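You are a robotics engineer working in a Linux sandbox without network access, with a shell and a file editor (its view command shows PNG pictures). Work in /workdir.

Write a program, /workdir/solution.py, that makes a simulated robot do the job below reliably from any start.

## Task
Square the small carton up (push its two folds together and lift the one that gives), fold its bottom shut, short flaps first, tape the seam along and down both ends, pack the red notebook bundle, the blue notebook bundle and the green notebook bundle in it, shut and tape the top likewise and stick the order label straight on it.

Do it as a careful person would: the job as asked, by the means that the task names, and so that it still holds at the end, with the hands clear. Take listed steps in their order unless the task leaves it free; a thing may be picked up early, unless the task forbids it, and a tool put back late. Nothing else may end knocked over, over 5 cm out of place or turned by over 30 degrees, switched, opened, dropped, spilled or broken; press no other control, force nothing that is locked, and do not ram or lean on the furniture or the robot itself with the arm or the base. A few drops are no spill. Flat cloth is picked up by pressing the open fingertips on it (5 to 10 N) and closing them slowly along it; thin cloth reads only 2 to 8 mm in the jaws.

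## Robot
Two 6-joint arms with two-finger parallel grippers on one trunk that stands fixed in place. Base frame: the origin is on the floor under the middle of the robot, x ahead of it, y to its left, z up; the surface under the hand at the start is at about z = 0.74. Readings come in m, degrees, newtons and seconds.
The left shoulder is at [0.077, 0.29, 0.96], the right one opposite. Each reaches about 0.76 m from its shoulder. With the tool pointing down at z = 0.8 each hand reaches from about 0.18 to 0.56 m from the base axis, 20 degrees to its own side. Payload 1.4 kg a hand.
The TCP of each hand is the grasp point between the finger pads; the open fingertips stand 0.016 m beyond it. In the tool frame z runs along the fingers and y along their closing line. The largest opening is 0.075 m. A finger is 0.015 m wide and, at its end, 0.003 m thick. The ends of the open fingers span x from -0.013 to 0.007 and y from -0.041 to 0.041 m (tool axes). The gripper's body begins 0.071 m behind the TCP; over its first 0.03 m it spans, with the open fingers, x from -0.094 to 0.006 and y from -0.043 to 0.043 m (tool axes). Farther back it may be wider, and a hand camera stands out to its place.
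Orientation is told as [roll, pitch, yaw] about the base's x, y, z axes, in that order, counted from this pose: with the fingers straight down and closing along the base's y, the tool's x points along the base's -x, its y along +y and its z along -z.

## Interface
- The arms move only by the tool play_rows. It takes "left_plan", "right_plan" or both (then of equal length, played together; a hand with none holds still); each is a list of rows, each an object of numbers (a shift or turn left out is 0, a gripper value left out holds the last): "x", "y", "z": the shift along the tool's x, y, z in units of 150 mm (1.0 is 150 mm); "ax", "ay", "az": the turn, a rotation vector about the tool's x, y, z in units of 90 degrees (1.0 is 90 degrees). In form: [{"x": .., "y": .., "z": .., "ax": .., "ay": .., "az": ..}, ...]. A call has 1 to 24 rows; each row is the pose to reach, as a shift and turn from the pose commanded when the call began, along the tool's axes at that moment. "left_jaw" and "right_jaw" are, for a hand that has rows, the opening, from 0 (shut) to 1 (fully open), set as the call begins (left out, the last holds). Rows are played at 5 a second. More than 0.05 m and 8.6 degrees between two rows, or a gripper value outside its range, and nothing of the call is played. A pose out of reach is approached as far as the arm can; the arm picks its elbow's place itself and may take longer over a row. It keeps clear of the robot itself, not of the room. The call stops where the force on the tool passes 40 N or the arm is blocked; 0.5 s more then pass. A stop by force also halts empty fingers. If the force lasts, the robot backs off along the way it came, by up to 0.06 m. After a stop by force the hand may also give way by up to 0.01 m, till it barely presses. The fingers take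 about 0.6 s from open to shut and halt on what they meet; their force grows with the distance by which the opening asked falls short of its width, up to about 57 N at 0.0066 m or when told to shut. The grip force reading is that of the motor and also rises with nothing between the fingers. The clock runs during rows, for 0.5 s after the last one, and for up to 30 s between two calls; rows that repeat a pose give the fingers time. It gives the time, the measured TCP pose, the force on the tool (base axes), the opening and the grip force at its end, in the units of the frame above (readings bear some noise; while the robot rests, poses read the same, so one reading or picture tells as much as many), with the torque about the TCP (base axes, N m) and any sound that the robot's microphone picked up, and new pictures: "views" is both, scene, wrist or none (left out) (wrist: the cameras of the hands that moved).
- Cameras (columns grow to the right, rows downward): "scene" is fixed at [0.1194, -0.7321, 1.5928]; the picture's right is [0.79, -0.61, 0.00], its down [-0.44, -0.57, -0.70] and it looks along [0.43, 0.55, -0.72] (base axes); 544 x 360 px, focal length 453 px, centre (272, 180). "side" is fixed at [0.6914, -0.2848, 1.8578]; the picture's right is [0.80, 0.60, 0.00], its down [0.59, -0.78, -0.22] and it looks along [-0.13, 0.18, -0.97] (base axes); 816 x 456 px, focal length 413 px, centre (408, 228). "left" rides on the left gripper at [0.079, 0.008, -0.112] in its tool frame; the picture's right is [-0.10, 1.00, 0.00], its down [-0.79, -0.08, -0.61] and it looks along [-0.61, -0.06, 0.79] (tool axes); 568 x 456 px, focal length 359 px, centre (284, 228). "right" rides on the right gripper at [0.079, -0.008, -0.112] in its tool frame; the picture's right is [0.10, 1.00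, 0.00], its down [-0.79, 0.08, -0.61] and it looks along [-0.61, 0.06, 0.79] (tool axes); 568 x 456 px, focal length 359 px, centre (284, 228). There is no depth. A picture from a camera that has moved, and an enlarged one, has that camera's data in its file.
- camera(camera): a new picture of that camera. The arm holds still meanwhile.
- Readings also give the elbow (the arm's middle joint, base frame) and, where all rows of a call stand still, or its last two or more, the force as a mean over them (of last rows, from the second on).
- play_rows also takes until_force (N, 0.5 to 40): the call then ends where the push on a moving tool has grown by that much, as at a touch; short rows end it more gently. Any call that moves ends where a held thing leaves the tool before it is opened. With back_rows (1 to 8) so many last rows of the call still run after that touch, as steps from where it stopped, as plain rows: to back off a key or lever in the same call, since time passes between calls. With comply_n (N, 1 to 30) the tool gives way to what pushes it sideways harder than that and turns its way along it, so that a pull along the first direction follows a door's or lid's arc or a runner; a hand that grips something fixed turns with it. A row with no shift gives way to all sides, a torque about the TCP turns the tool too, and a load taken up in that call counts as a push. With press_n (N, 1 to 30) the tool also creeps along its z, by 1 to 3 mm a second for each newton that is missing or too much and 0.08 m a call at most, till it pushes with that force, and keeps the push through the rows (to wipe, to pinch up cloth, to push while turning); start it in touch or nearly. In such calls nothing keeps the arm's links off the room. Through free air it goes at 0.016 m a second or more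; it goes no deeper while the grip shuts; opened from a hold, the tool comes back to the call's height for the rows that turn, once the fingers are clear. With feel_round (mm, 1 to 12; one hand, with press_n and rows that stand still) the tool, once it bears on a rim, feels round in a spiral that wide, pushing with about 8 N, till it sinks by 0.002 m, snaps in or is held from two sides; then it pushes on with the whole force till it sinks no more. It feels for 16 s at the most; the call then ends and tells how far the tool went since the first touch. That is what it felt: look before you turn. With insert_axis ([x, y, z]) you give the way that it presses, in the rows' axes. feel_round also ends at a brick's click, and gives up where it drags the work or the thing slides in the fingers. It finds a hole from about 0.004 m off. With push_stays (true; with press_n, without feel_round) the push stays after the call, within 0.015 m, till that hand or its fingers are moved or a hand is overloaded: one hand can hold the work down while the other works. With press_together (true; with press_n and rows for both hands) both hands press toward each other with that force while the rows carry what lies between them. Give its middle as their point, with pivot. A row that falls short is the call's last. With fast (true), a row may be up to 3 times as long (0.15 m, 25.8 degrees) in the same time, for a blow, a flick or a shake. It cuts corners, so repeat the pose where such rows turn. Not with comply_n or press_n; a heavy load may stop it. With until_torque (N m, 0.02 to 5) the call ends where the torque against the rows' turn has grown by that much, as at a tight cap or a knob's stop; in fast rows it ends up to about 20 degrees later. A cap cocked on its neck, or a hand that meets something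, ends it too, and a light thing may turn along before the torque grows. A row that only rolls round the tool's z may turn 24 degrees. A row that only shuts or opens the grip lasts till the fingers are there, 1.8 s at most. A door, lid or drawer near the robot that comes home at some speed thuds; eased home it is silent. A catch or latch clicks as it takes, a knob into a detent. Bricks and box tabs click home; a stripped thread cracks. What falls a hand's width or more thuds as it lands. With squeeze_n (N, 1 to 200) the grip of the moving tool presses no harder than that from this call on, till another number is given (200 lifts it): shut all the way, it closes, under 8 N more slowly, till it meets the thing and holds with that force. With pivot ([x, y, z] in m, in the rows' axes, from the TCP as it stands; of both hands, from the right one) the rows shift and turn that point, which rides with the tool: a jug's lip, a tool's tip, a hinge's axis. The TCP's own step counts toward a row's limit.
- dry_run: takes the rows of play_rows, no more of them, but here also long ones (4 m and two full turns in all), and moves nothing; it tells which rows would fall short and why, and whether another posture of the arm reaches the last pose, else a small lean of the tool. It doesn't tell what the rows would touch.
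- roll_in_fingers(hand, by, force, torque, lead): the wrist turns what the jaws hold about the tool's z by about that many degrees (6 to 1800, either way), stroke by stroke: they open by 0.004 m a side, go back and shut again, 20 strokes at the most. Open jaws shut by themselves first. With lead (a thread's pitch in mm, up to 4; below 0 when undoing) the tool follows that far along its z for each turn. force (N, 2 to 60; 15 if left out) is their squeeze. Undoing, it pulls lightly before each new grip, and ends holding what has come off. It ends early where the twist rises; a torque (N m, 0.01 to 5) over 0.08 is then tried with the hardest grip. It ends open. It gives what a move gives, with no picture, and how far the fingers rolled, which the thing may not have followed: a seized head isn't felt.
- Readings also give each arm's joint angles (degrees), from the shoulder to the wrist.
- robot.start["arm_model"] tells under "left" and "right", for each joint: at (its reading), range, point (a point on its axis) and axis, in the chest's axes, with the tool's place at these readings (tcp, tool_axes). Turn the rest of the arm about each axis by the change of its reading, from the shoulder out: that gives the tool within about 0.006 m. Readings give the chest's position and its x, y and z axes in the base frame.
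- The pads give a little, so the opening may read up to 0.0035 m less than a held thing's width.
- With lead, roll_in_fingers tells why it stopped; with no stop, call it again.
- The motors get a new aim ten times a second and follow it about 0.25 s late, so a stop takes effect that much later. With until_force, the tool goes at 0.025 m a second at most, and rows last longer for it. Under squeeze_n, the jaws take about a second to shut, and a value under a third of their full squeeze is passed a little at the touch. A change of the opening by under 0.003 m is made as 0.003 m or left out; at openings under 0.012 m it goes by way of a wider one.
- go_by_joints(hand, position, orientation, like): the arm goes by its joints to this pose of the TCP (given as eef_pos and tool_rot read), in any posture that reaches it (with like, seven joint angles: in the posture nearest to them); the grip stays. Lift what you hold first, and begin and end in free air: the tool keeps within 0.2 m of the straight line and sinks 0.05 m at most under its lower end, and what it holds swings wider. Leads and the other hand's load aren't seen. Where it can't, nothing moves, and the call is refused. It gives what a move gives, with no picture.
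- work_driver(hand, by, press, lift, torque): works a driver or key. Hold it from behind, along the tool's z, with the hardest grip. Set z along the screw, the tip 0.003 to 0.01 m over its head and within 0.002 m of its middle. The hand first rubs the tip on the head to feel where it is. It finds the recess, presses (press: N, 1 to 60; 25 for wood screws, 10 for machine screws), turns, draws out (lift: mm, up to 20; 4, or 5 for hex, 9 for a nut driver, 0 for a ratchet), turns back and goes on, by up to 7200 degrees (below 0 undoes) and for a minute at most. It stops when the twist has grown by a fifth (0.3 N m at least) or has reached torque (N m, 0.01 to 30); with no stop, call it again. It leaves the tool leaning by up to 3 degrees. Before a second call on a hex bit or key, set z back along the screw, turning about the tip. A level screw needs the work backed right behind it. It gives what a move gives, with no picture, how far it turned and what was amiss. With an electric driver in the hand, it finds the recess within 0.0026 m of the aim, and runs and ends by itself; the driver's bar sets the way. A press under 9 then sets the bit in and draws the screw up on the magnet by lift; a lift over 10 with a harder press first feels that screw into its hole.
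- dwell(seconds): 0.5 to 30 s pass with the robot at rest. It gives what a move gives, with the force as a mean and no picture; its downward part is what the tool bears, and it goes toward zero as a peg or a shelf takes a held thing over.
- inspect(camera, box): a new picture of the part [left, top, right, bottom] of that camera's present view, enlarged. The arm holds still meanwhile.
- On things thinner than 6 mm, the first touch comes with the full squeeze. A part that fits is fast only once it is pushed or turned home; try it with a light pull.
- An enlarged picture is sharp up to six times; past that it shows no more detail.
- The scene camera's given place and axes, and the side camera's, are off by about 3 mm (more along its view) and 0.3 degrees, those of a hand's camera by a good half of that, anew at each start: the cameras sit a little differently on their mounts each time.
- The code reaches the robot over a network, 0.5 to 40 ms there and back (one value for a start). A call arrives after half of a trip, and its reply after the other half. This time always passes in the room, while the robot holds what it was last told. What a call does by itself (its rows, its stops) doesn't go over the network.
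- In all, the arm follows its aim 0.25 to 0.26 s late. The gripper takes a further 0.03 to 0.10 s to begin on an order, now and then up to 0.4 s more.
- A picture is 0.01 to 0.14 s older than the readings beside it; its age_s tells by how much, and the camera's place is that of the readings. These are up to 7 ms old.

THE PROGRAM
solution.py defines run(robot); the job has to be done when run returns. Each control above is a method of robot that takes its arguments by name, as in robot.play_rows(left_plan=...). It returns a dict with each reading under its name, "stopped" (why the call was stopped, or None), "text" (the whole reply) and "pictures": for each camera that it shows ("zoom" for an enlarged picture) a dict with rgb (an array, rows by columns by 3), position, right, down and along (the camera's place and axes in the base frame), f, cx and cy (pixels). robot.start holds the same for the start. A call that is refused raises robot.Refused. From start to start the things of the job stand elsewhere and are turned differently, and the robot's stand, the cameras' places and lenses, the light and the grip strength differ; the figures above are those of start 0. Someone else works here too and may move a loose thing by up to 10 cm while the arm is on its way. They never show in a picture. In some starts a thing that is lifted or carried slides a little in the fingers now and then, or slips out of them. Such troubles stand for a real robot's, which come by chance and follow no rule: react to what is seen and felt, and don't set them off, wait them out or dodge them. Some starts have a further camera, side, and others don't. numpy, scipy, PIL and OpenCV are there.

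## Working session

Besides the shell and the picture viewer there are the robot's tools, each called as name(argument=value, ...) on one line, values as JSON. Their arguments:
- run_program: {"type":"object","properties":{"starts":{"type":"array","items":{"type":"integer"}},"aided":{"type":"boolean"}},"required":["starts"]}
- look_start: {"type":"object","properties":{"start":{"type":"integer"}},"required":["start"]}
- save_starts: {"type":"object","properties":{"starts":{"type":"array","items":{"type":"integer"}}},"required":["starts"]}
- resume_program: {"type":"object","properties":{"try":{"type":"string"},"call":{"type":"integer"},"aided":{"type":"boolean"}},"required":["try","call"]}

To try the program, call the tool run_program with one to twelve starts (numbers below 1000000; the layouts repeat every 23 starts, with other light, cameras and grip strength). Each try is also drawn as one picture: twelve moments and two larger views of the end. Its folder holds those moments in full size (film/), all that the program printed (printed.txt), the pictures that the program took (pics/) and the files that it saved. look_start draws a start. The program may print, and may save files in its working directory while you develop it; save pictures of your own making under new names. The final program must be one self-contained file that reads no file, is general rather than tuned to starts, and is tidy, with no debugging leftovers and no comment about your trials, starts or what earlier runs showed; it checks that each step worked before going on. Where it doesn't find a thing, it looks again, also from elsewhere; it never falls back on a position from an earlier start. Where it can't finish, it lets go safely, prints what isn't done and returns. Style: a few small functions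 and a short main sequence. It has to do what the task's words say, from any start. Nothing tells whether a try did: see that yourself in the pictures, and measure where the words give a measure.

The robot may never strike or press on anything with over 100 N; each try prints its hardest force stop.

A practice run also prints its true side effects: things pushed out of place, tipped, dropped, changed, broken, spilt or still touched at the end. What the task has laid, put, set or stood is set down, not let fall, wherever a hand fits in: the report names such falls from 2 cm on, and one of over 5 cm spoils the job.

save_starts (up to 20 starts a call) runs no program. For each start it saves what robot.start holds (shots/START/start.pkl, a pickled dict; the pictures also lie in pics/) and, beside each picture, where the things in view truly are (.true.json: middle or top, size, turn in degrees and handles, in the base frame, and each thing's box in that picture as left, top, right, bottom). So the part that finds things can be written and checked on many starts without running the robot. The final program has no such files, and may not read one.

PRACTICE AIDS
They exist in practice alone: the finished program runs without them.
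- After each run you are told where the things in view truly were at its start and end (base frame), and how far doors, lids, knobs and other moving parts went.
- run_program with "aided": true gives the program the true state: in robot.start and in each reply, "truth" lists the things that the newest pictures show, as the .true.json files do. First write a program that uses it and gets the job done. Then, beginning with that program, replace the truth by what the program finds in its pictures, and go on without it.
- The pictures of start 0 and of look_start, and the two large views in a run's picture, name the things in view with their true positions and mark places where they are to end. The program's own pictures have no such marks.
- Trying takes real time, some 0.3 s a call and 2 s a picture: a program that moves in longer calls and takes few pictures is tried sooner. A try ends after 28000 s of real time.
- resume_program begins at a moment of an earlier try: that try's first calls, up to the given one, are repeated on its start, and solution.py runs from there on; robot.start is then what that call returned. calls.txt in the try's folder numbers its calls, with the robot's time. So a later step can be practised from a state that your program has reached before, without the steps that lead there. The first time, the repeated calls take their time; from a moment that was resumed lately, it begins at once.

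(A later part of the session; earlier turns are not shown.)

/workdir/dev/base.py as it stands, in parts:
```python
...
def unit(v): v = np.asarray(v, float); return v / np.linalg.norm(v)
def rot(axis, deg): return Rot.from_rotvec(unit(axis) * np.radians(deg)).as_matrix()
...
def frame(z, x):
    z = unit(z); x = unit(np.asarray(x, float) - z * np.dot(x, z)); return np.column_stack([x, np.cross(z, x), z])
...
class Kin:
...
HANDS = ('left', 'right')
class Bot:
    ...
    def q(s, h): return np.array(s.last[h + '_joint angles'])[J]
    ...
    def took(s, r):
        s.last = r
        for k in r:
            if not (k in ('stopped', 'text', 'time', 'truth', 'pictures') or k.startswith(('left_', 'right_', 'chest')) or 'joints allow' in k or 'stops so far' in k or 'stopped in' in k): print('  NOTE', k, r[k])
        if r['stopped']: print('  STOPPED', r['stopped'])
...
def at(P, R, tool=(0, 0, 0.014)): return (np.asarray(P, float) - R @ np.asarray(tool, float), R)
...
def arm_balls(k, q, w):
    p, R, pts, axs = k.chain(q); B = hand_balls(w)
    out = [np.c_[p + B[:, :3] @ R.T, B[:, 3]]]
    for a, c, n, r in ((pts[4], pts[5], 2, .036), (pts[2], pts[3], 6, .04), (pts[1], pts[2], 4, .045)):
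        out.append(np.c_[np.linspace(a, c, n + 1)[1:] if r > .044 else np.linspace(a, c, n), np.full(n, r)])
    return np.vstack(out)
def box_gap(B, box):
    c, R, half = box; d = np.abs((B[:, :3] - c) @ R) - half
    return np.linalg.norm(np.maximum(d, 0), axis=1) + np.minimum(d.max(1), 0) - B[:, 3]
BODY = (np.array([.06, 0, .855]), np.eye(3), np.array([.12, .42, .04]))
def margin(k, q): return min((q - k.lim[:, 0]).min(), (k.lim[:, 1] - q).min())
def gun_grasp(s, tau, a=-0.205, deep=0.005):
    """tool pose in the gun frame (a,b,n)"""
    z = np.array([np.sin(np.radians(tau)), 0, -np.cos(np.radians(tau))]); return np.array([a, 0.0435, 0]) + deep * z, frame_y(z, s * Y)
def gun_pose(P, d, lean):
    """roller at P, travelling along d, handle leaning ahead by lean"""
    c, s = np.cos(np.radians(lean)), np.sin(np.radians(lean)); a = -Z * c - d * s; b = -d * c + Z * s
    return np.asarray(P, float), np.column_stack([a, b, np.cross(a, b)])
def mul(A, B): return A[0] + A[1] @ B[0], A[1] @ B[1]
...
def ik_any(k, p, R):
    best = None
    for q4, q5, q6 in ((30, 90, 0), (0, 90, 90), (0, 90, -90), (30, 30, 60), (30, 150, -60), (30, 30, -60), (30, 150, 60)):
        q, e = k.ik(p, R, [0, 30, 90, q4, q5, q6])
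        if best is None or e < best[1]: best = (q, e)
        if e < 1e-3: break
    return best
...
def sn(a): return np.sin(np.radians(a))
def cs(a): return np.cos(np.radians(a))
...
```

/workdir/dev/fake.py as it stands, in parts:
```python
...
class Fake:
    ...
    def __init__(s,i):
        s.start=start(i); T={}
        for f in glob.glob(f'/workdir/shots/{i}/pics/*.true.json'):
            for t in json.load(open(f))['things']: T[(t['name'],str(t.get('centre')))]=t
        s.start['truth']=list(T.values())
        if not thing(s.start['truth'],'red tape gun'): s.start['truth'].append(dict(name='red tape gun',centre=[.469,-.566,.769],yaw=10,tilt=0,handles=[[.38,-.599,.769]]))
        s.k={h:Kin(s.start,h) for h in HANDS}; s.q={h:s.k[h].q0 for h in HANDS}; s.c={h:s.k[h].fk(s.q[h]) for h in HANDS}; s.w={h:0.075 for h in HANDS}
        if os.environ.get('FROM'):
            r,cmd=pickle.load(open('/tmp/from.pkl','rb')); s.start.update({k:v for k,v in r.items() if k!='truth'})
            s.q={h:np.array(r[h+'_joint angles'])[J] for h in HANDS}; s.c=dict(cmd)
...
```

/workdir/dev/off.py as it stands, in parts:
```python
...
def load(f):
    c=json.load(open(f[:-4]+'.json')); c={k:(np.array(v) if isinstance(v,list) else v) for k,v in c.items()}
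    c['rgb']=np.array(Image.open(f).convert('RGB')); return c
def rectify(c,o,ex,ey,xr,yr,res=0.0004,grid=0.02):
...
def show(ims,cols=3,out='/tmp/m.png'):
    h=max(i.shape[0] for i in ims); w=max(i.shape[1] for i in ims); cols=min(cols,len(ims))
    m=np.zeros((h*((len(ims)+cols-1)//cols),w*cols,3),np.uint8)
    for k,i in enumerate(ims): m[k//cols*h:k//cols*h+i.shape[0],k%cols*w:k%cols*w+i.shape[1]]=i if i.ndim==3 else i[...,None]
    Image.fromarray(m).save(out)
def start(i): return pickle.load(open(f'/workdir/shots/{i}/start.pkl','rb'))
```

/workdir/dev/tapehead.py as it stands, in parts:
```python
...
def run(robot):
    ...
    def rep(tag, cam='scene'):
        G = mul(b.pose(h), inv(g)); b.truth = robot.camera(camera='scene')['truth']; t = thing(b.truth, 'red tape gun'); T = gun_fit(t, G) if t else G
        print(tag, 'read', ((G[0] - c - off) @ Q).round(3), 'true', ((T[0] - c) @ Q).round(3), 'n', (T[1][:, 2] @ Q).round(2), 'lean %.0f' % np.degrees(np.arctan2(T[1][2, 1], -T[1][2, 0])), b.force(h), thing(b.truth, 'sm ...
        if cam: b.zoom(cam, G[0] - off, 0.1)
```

View /tmp/m.png

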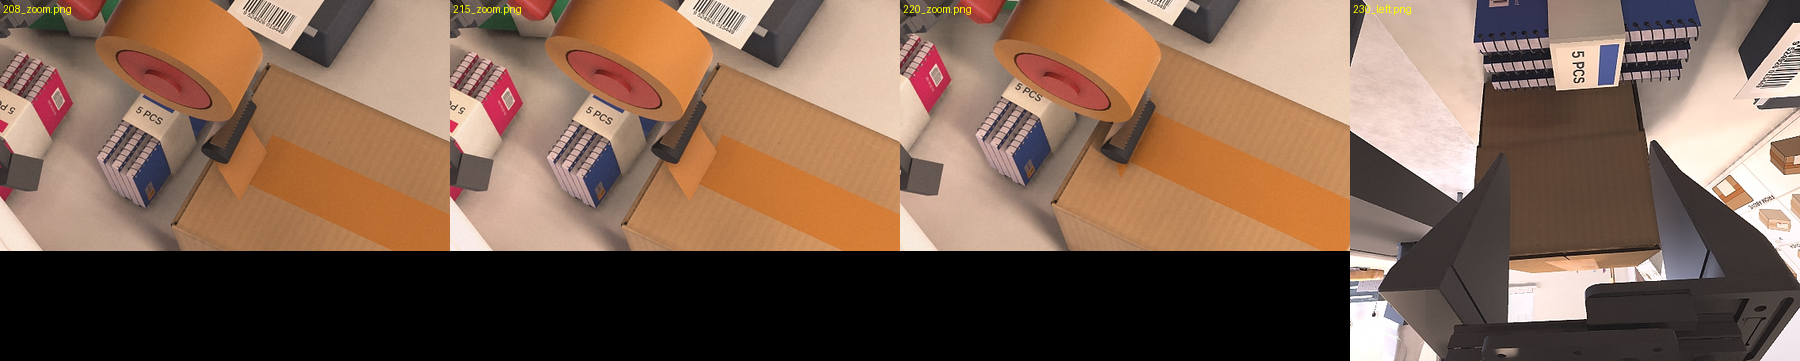

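```bash
cd /workdir
python3 - <<'E'
import sys; sys.path.insert(0,'dev')
from off import *
ims=[]
for i in range(23):
    S=start(i); T={}
    for f in glob.glob(f'shots/{i}/pics/*.true.json'):
        for t in json.load(open(f))['things']: T[(t['name'],str(t.get('centre')))]=t
    T=list(T.values()); f=lambda n:[(round(t['centre'][0],2),round(t['centre'][1],2),int(t['yaw'])) for t in T if t['name']==n]
    print(i,'C',*f('small carton'),'L',*f('order label'),'G',*f('red tape gun'),'B',*f('notebook bundle'))
    im=rectify(S['pictures']['side'],(0,0,.74),-Y,-X,(-.55,.85),(-.9,-.1),res=.004,grid=0)
    for x in (.2,.3,.4,.5,.6,.7): cv2.line(im,(0,int((.9-x)/.004)),(350,int((.9-x)/.004)),(0,255,0) if x!=.3 else (255,0,0),1)
    cv2.line(im,(137,0),(137,200),(0,0,255),1); cv2.putText(im,str(i),(2,15),0,.6,(255,0,0),2); ims.append(im)
show(ims,5)
E
```

```text
0 C (0.44, -0.17, -74) L (0.61, 0.07, -113) G B (0.43, 0.02, -90) (0.37, 0.23, 138) (0.54, 0.28, -16)
1 C L (0.56, 0.1, -71) G B (0.4, 0.02, -100) (0.39, 0.13, 112) (0.47, 0.26, 50)
2 C (0.43, -0.14, -90) L (0.59, 0.1, -90) G B (0.31, 0.01, 97) (0.41, 0.13, -90) (0.49, 0.28, 27)
3 C (0.46, -0.18, -93) L (0.58, 0.15, -55) G B (0.38, 0.05, -70) (0.31, 0.21, 155) (0.45, 0.23, -161)
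4 C (0.46, -0.15, -94) L (0.64, 0.1, -90) G B (0.4, 0.15, -160) (0.47, 0.31, -108) (0.59, 0.2, -87)
5 C (0.47, -0.16, -86) L (0.55, 0.05, -72) G B (0.35, 0.03, 10) (0.39, 0.18, -175) (0.5, 0.19, -68)
6 C (0.43, -0.14, -90) L (0.59, 0.1, -90) G B (0.33, 0.02, 106) (0.46, 0.1, -155) (0.41, 0.26, -111)
7 C (0.49, -0.08, -89) L (0.67, 0.2, -95) G B (0.47, 0.1, -87) (0.4, 0.26, -104) (0.49, 0.39, 44)
8 C (0.43, -0.1, -98) L (0.66, 0.2, -80) G B (0.52, 0.08, 98) (0.45, 0.37, 124) (0.48, 0.21, -33)
9 C (0.47, -0.25, -96) L (0.62, -0.05, -78) G B (0.41, -0.06, 62) (0.41, 0.03, -90) (0.53, 0.14, 141)
10 C (0.41, -0.08, -93) L (0.63, 0.19, -105) G B (0.44, 0.12, -144) (0.37, 0.28, 148) (0.51, 0.34, 164)
11 C (0.38, -0.06, -76) L (0.54, 0.21, -115) G B (0.4, 0.17, 180) (0.35, 0.38, -167) (0.51, 0.36, -87)
12 C L (0.64, 0.09, -83) G B (0.38, 0.01, -102) (0.51, 0.08, -162) (0.45, 0.29, -147)
13 C L (0.59, -0.01, -63) G B (0.4, -0.04, 101) (0.38, 0.17, 29) (0.56, 0.17, 116)
14 C (0.51, -0.13, -69) L (0.78, 0.13, -112) G B (0.48, 0.06, -80) (0.51, 0.15, -96) (0.5, 0.3, 67)
15 C (0.43, -0.2, -90) L (0.59, 0.05, -90) G B (0.4, -0.03, 77) (0.41, 0.08, -90) (0.38, 0.18, 104)
16 C L (0.59, 0.07, -84) G B (0.43, 0.04, -137) (0.33, 0.27, 31) (0.54, 0.2, -73)
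17 C (0.52, -0.18, -90) L (0.67, 0.02, -73) G B (0.51, -0.0, 71) (0.38, 0.1, -72) (0.6, 0.19, -73)
18 C (0.37, -0.08, -97) L (0.62, 0.21, -98) G B (0.53, 0.34, -83) (0.41, 0.16, -46) (0.36, 0.33, -76)
19 C (0.5, -0.05, -90) L (0.57, 0.16, -84) G B (0.35, 0.09, -71) (0.34, 0.17, -87) (0.4, 0.32, -28)
20 C (0.48, -0.1, -90) L (0.64, 0.15, -90) G B (0.4, 0.15, 47) (0.39, 0.31, -21) (0.5, 0.34, 178)
21 C (0.49, -0.04, -108) L (0.63, 0.19, -98) G B (0.34, 0.14, -71) (0.34, 0.31, 167) (0.49, 0.34, -21)
22 C (0.45, -0.28, -102) L (0.63, 0.04, -101) G B (0.37, -0.09, 112) (0.42, 0.0, -94) (0.41, 0.11, 49)
```

View /tmp/m.png

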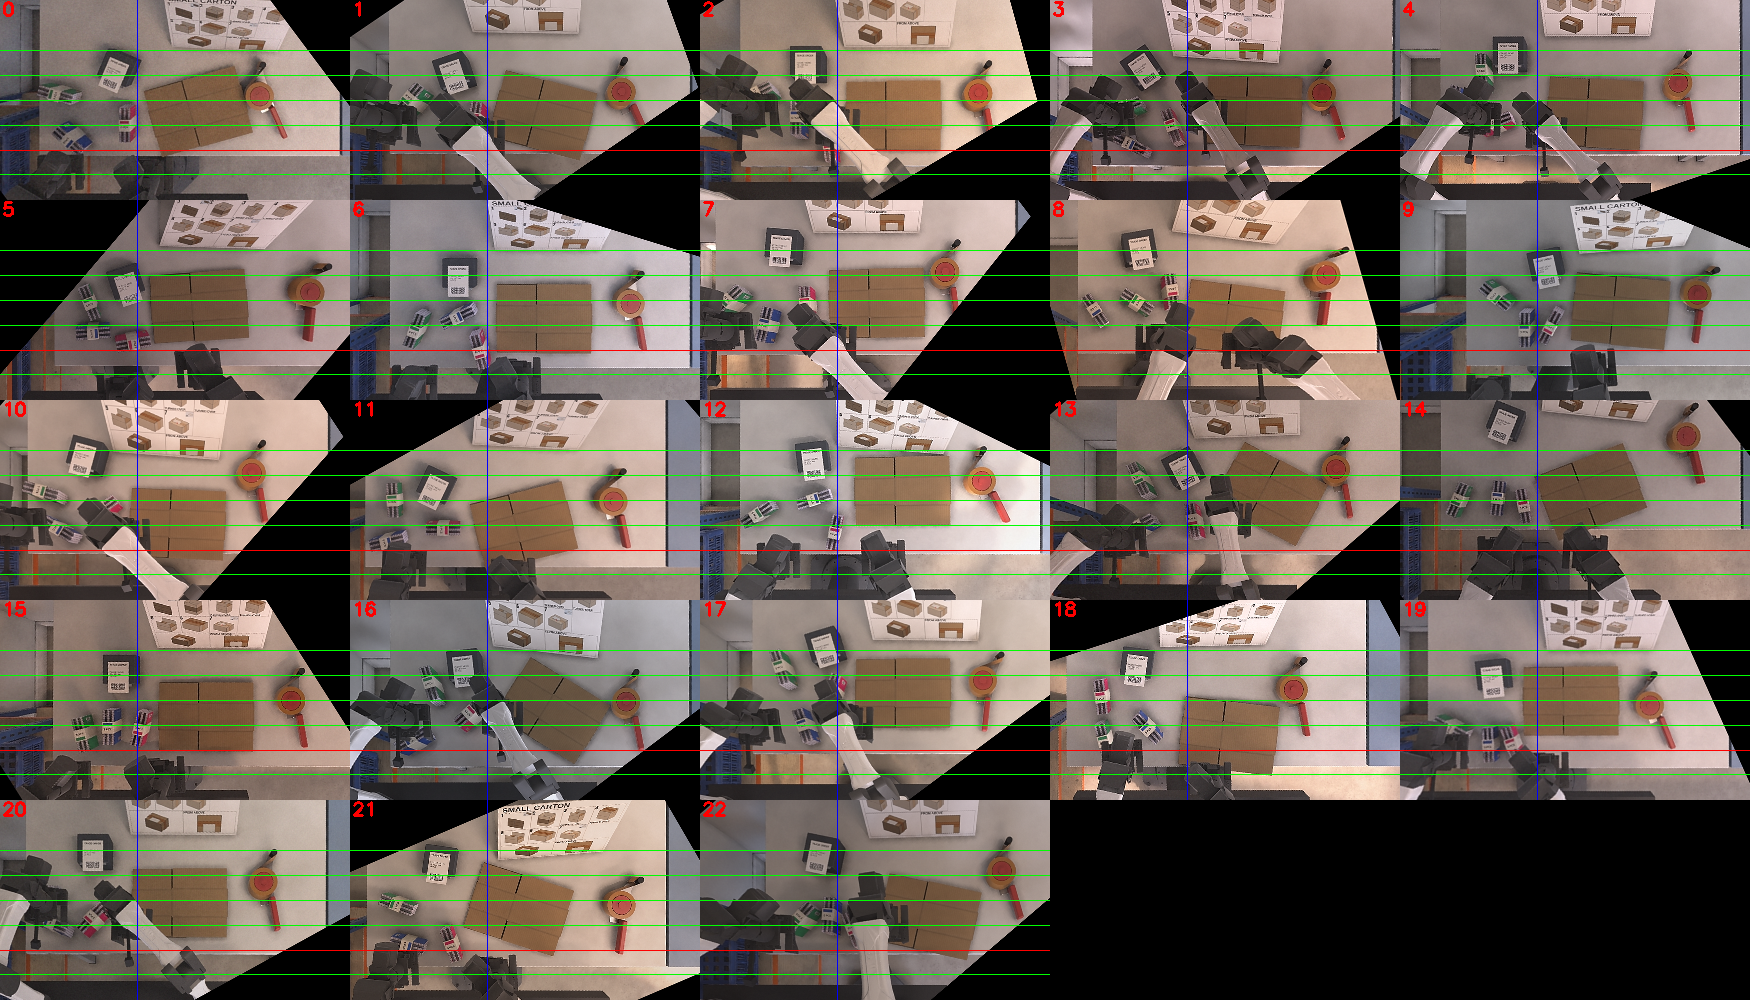

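```bash
cd /workdir && cat >> dev/base.py <<'E'
GUN = np.array([(0, 0, n, .014) for n in (-.016, .016)] + [(-.03, .018, 0, .028), (-.103, .063, 0, .056)] + [(a, .0435, 0, .018) for a in (-.17, -.2, -.23, -.255, -.278)])
def gun_balls(G): return np.c_[G[0] + GUN[:, :3] @ G[1].T, GUN[:, 3]]
def ball_gap(A, B): return (np.linalg.norm(A[:, None, :3] - B[None, :, :3], axis=2) - A[:, None, 3] - B[None, :, 3]).min()
E
python3 - <<'E'
import sys; sys.path.insert(0,'dev')
from off import *
S=start(2); K={h:Kin(S,h) for h in HANDS}; print(K['right'].lim.T, K['right'].pt)
base=lambda s:np.array([(.06,s*.3,z,.06) for z in (.9,.96)])
for tau in (20,-15):
 g=gun_grasp(-1,tau,a=-.19,deep=.003)
 for cx,cy in ((.43,-.1),(.43,-.2),(.43,-.3),(.5,-.2),(.53,-.12)):
  for psi in (100,120,135,150,165):
    u=rot(Z,psi)@X; w=np.cross(u,Z); out=[]
    for top in (.934,.857):
        c=np.array([cx,cy,top]); 
        # left: open jaws on seam, then beside lane
        L1=at(c+.075*u,frame(-Z*cs(56)-u*sn(56),u)); q1,e1=ik_any(K['left'],*L1)
        d=unit(np.array([.06,.3,top])-c); d=unit(d+w*.8)
        L2=at(c+.05*w+.0*u,frame(-Z*cs(40)-d*sn(40),d)); q2,e2=ik_any(K['left'],*L2)
        o=[]
        for s,z,l,ql in ((-.125,-.06,0,q1),(-.03,.0125,5,q1),(.125,0,56,q2),(.125,-.06,56,q2)):
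            G=gun_pose(c+s*u+z*Z,u,l); q,e=ik_any(K['right'],*mul(G,g)); B=np.vstack([arm_balls(K['right'],q,.02),gun_balls(G)])
            gap=min(ball_gap(B,np.vstack([arm_balls(K['left'],ql,.045),base(1)])),box_gap(B,BODY).min(),ball_gap(B[:36],base(-1)))
            o.append('%d/%d'%(margin(K['right'],q) if e<1e-3 else -e*1e3,gap*1e3))
        out.append('L %d %d R '%(margin(K['left'],q1) if e1<1e-3 else -e1*1e3,margin(K['left'],q2) if e2<1e-3 else -e2*1e3)+' '.join(o))
    print(tau,cx,cy,psi,' | '.join(out),q.round())
E
```

```text
[[-148.  -88.    2.  -88.    2. -118.]
 [ 173.  118.  175.   88.  178.  118.]] [[ 0.06   -0.3     0.919 ]
 [ 0.0749 -0.2867  0.9599]
 [ 0.1158 -0.2505  1.2182]
 [ 0.3038 -0.0838  1.2411]
 [ 0.3335 -0.0576  1.1672]
 [ 0.3041 -0.0838  1.1318]]
20 0.43 -0.1 100 L 49 -6 R 48/83 68/83 14/-38 14/-25 | L 49 33 R 33/84 50/83 14/-37 14/-52 [ 71.  56.  62.  15. 164. -16.]
20 0.43 -0.1 120 L 55 27 R 57/85 70/84 24/-37 24/-28 | L 47 45 R 49/85 52/84 24/-20 24/6 [ 79.  33. 108. -26. 154. -34.]
20 0.43 -0.1 135 L 53 37 R 44/84 59/85 33/0 33/22 | L 45 53 R 44/83 58/85 33/26 33/2 [ 85.  20. 133. -43. 145. -42.]
20 0.43 -0.1 150 L 57 45 R 33/79 42/85 38/70 27/70 | L 49 60 R 33/78 42/85 25/62 18/2 [ 88.   4. 156. -55. 134. -47.]
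20 0.43 -0.1 165 L 49 51 R 24/66 29/83 26/65 12/64 | L 49 66 R 24/68 29/84 9/52 -10/6 [ 87. -22. 175. -52. 119. -52.]
20 0.43 -0.2 100 L 57 -47 R 51/84 63/81 17/-58 17/-73 | L 57 -36 R 37/85 44/81 17/-57 17/-39 [ 67.  36. 101. -12. 160. -24.]
20 0.43 -0.2 120 L 74 -37 R 42/85 59/84 27/-29 27/-19 | L 66 -17 R 42/85 50/83 27/-27 27/6 [ 76.  17. 135. -39. 151. -37.]
20 0.43 -0.2 135 L 75 -19 R 32/82 42/85 35/42 27/45 | L 67 22 R 32/81 42/85 25/37 18/2 [ 82.   2. 157. -50. 143. -43.]
20 0.43 -0.2 150 L 60 11 R 23/75 29/85 26/64 13/60 | L 60 46 R 23/75 29/85 9/57 -11/6 [ 87. -25. 175. -46. 133. -47.]
20 0.43 -0.2 165 L 46 39 R -15/47 14/81 11/35 0/23 | L 46 56 R 18/59 20/82 -12/22 -50/4 [ 83. -88. 175.  29. 114. -53.]
20 0.43 -0.3 100 L 59 -105 R 45/85 64/82 23/-66 23/-51 | L 63 -90 R 45/85 46/82 23/-56 23/-41 [ 61.  21. 129. -32. 155. -33.]
20 0.43 -0.3 120 L 70 -93 R 31/83 41/85 32/-18 27/-22 | L 70 -68 R 31/82 41/85 24/-5 17/0 [ 70.   0. 158. -49. 145. -41.]
20 0.43 -0.3 135 L 66 -64 R 23/76 28/85 26/17 13/17 | L 69 -58 R 23/76 28/85 9/22 -13/8 [ 77. -28. 175. -42. 138. -45.]
20 0.43 -0.3 150 L 49 -55 R -6/51 12/82 10/34 0/22 | L 56 -39 R 18/62 19/83 -16/22 -66/-4 [ 82. -88. 175.  35. 128. -49.]
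20 0.43 -0.3 165 L -17 -41 R -44/34 -101/27 -98/45 -113/22 | L -1 -26 R -45/8 -64/39 -129/22 -181/19 [-34. -88. 175. -88.   2.  24.]
20 0.5 -0.2 100 L 53 -82 R 64/85 72/85 24/-39 24/-43 | L 53 -72 R 51/85 57/85 24/-36 24/-42 [ 59.  42.  94. -20. 154. -34.]
20 0.5 -0.2 120 L 74 -75 R 45/82 59/85 37/-37 37/-38 | L 74 -51 R 45/81 59/85 37/-46 37/-24 [ 65.  22. 130. -45. 141. -44.]
20 0.5 -0.2 135 L 83 -47 R 34/75 43/84 40/17 30/16 | L 77 -40 R 34/74 43/85 27/18 21/25 [ 67.   7. 153. -56. 128. -49.]
20 0.5 -0.2 150 L 66 -36 R -4/53 30/81 26/43 14/41 | L 66 -22 R 25/61 30/82 10/54 1/30 [ 63. -15. 174. -57. 109. -54.]
20 0.5 -0.2 165 L 51 -23 R -53/56 -4/63 22/47 9/42 | L 51 -2 R -32/49 20/74 5/41 -74/37 [ 35. -75. 175.  -6.  67. -62.]
20 0.53 -0.12 100 L 46 -59 R 68/85 72/85 11/-22 22/-67 | L 46 -56 R 55/84 66/85 22/-17 22/-58 [ 61.  61.  57.  -1. 155. -33.]
20 0.53 -0.12 120 L 66 -52 R 55/81 71/85 36/-30 36/-38 | L 66 -38 R 55/79 71/85 36/-36 36/-46 [ 66.  36. 106. -34. 141. -44.]
20 0.53 -0.12 135 L 76 -38 R 42/72 54/83 49/-7 48/-19 | L 68 -20 R 42/72 54/83 46/-17 38/20 [ 68.  21. 133. -50. 129. -49.]
20 0.53 -0.12 150 L 73 -21 R -11/56 38/78 38/49 27/47 | L 70 11 R 31/57 38/80 25/53 19/50 [ 65.   6. 156. -60. 111. -53.]
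20 0.53 -0.12 165 L 57 -2 R -53/46 -5/63 27/69 14/72 | L 57 44 R -36/48 26/72 11/74 1/41 [ 51. -14. 173. -58.  83. -59.]
-15 0.43 -0.1 100 L 49 -6 R 14/85 31/82 33/-67 22/-34 | L 49 33 R -91/41 13/85 19/-15 9/-8 [ 70.  52. 104. -78. 136. -66.]
-15 0.43 -0.1 120 L 55 27 R 10/85 34/83 27/-36 12/0 | L 47 45 R -55/79 12/85 8/9 -22/-8 [ 74.  40. 133. -88. 122. -62.]
-15 0.43 -0.1 135 L 53 37 R 8/81 30/85 26/0 7/22 | L 45 53 R -37/73 8/85 1/26 -98/-30 [ 76.  33. 156. -88. 108. -60.]
-15 0.43 -0.1 150 L 57 45 R 5/74 20/85 13/70 5/65 | L 49 60 R -34/66 1/83 -14/51 -183/-51 [ 71.  29. 175. -88.  89. -57.]
-15 0.43 -0.1 165 L 49 51 R -10/63 3/82 5/59 -56/64 | L 49 66 R -55/54 -53/77 -78/52 -251/-65 [ 53.  42. 175. -88.  55. -52.]
-15 0.43 -0.2 100 L 57 -47 R 10/85 27/78 25/-43 11/-6 | L 57 -36 R -92/41 14/84 8/-32 -21/-8 [ 64.  41. 131. -88. 131. -64.]
-15 0.43 -0.2 120 L 74 -37 R 4/83 32/83 25/-29 5/-19 | L 66 -17 R -68/76 8/85 -2/-27 -115/-24 [ 69.  32. 160. -88. 116. -61.]
-15 0.43 -0.2 135 L 75 -19 R -2/78 19/85 11/42 2/45 | L 67 22 R -68/69 -6/84 -15/37 -186/-52 [ 68.  31. 175. -88. 100. -58.]
-15 0.43 -0.2 150 L 60 11 R -44/68 -2/84 4/46 -82/47 | L 60 46 R -95/60 -77/80 -120/44 -202/22 [ 53. -88. 175. -24.  71. -54.]
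-15 0.43 -0.2 165 L 46 39 R -109/51 -143/77 -38/54 -82/64 | L 46 56 R -151/42 -209/71 -93/52 -153/7 [ -7.  29. 175. -88.   2. -59.]
-15 0.43 -0.3 100 L 59 -105 R 4/85 29/81 25/-66 5/-51 | L 63 -90 R -82/48 10/85 0/-56 -95/-41 [ 55.  33. 154. -88. 122. -62.]
-15 0.43 -0.3 120 L 70 -93 R -13/78 18/85 10/-18 0/-22 | L 70 -68 R -81/70 -13/85 -8/-5 -190/-39 [ 56.  32. 175. -88. 103. -59.]
-15 0.43 -0.3 135 L 66 -64 R -59/70 -14/84 4/17 -84/17 | L 69 -58 R -112/61 -91/81 -118/22 -179/22 [ 43. -88. 175. -19.  76. -55.]
-15 0.43 -0.3 150 L 49 -55 R -130/53 -163/78 -35/38 -128/39 | L 56 -39 R -174/44 -232/72 -98/48 -161/14 [-26.  24. 175. -88.   2. -62.]
-15 0.43 -0.3 165 L -17 -41 R -84/42 -186/37 -248/7 -163/2 | L -1 -26 R -124/14 -146/22 -260/-35 -411/-38 [ -50.   25.  154.   88.   37. -118.]
-15 0.5 -0.2 100 L 53 -82 R 12/84 35/85 30/-47 17/-42 | L 53 -72 R -41/78 13/85 13/-39 2/-24 [ 55.  44. 121. -85. 122. -62.]
-15 0.5 -0.2 120 L 74 -75 R 12/79 30/85 26/-37 8/-36 | L 74 -51 R -13/71 10/84 3/-46 -77/-16 [ 56.  34. 150. -88. 103. -59.]
-15 0.5 -0.2 135 L 83 -47 R 10/71 22/84 17/17 5/16 | L 77 -40 R -7/62 5/81 -11/18 -182/-28 [ 50.  28. 175. -88.  82. -56.]
-15 0.5 -0.2 150 L 66 -36 R 5/58 8/80 8/43 -16/41 | L 66 -22 R -20/49 -30/75 -17/54 -211/-17 [ 32.  35. 175. -88.  49. -50.]
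-15 0.5 -0.2 165 L 51 -23 R -6/21 -81/68 -113/62 -183/48 | L 51 -2 R -7/17 -136/62 -215/34 -182/4 [ -4.  31. 175. -88.   2. -39.]
-15 0.53 -0.12 100 L 46 -59 R 15/84 35/85 39/-45 28/-31 | L 46 -56 R -20/77 15/84 25/-52 16/-27 [ 57.  55.  96. -71. 125. -63.]
-15 0.53 -0.12 120 L 66 -52 R 18/78 33/85 29/-32 16/-12 | L 66 -38 R 3/70 15/82 12/-27 0/1 [ 59.  42. 127. -88. 106. -59.]
-15 0.53 -0.12 135 L 76 -38 R 20/70 30/83 27/-7 9/-19 | L 68 -20 R 7/62 13/80 4/-17 -73/-5 [ 55.  34. 149. -88.  88. -57.]
-15 0.53 -0.12 150 L 73 -21 R 20/58 24/79 20/49 4/47 | L 70 11 R 10/49 8/74 -14/52 -165/-17 [ 45.  29. 170. -88.  63. -53.]
-15 0.53 -0.12 165 L 57 -2 R -5/23 8/70 12/73 -38/59 | L 57 44 R -4/16 -18/64 -80/44 -207/-10 [ 25.  32. 175. -88.  28. -42.]
```

```bash
cd /workdir && ls && ls dev && wc -l dev/*.py
```

```text
dev
last.sh
mont.py
pics
runs
shots
solution.py
start0
base.py
fake.py
long.py
long2.py
mk.py
off.py
short.py
sq.py
stage.py
tapehead.py
turn.py
  216 dev/base.py
   42 dev/fake.py
   22 dev/long.py
   18 dev/long2.py
   18 dev/mk.py
   25 dev/off.py
   12 dev/short.py
   26 dev/sq.py
    8 dev/stage.py
   15 dev/tapehead.py
   15 dev/turn.py
  417 total
```

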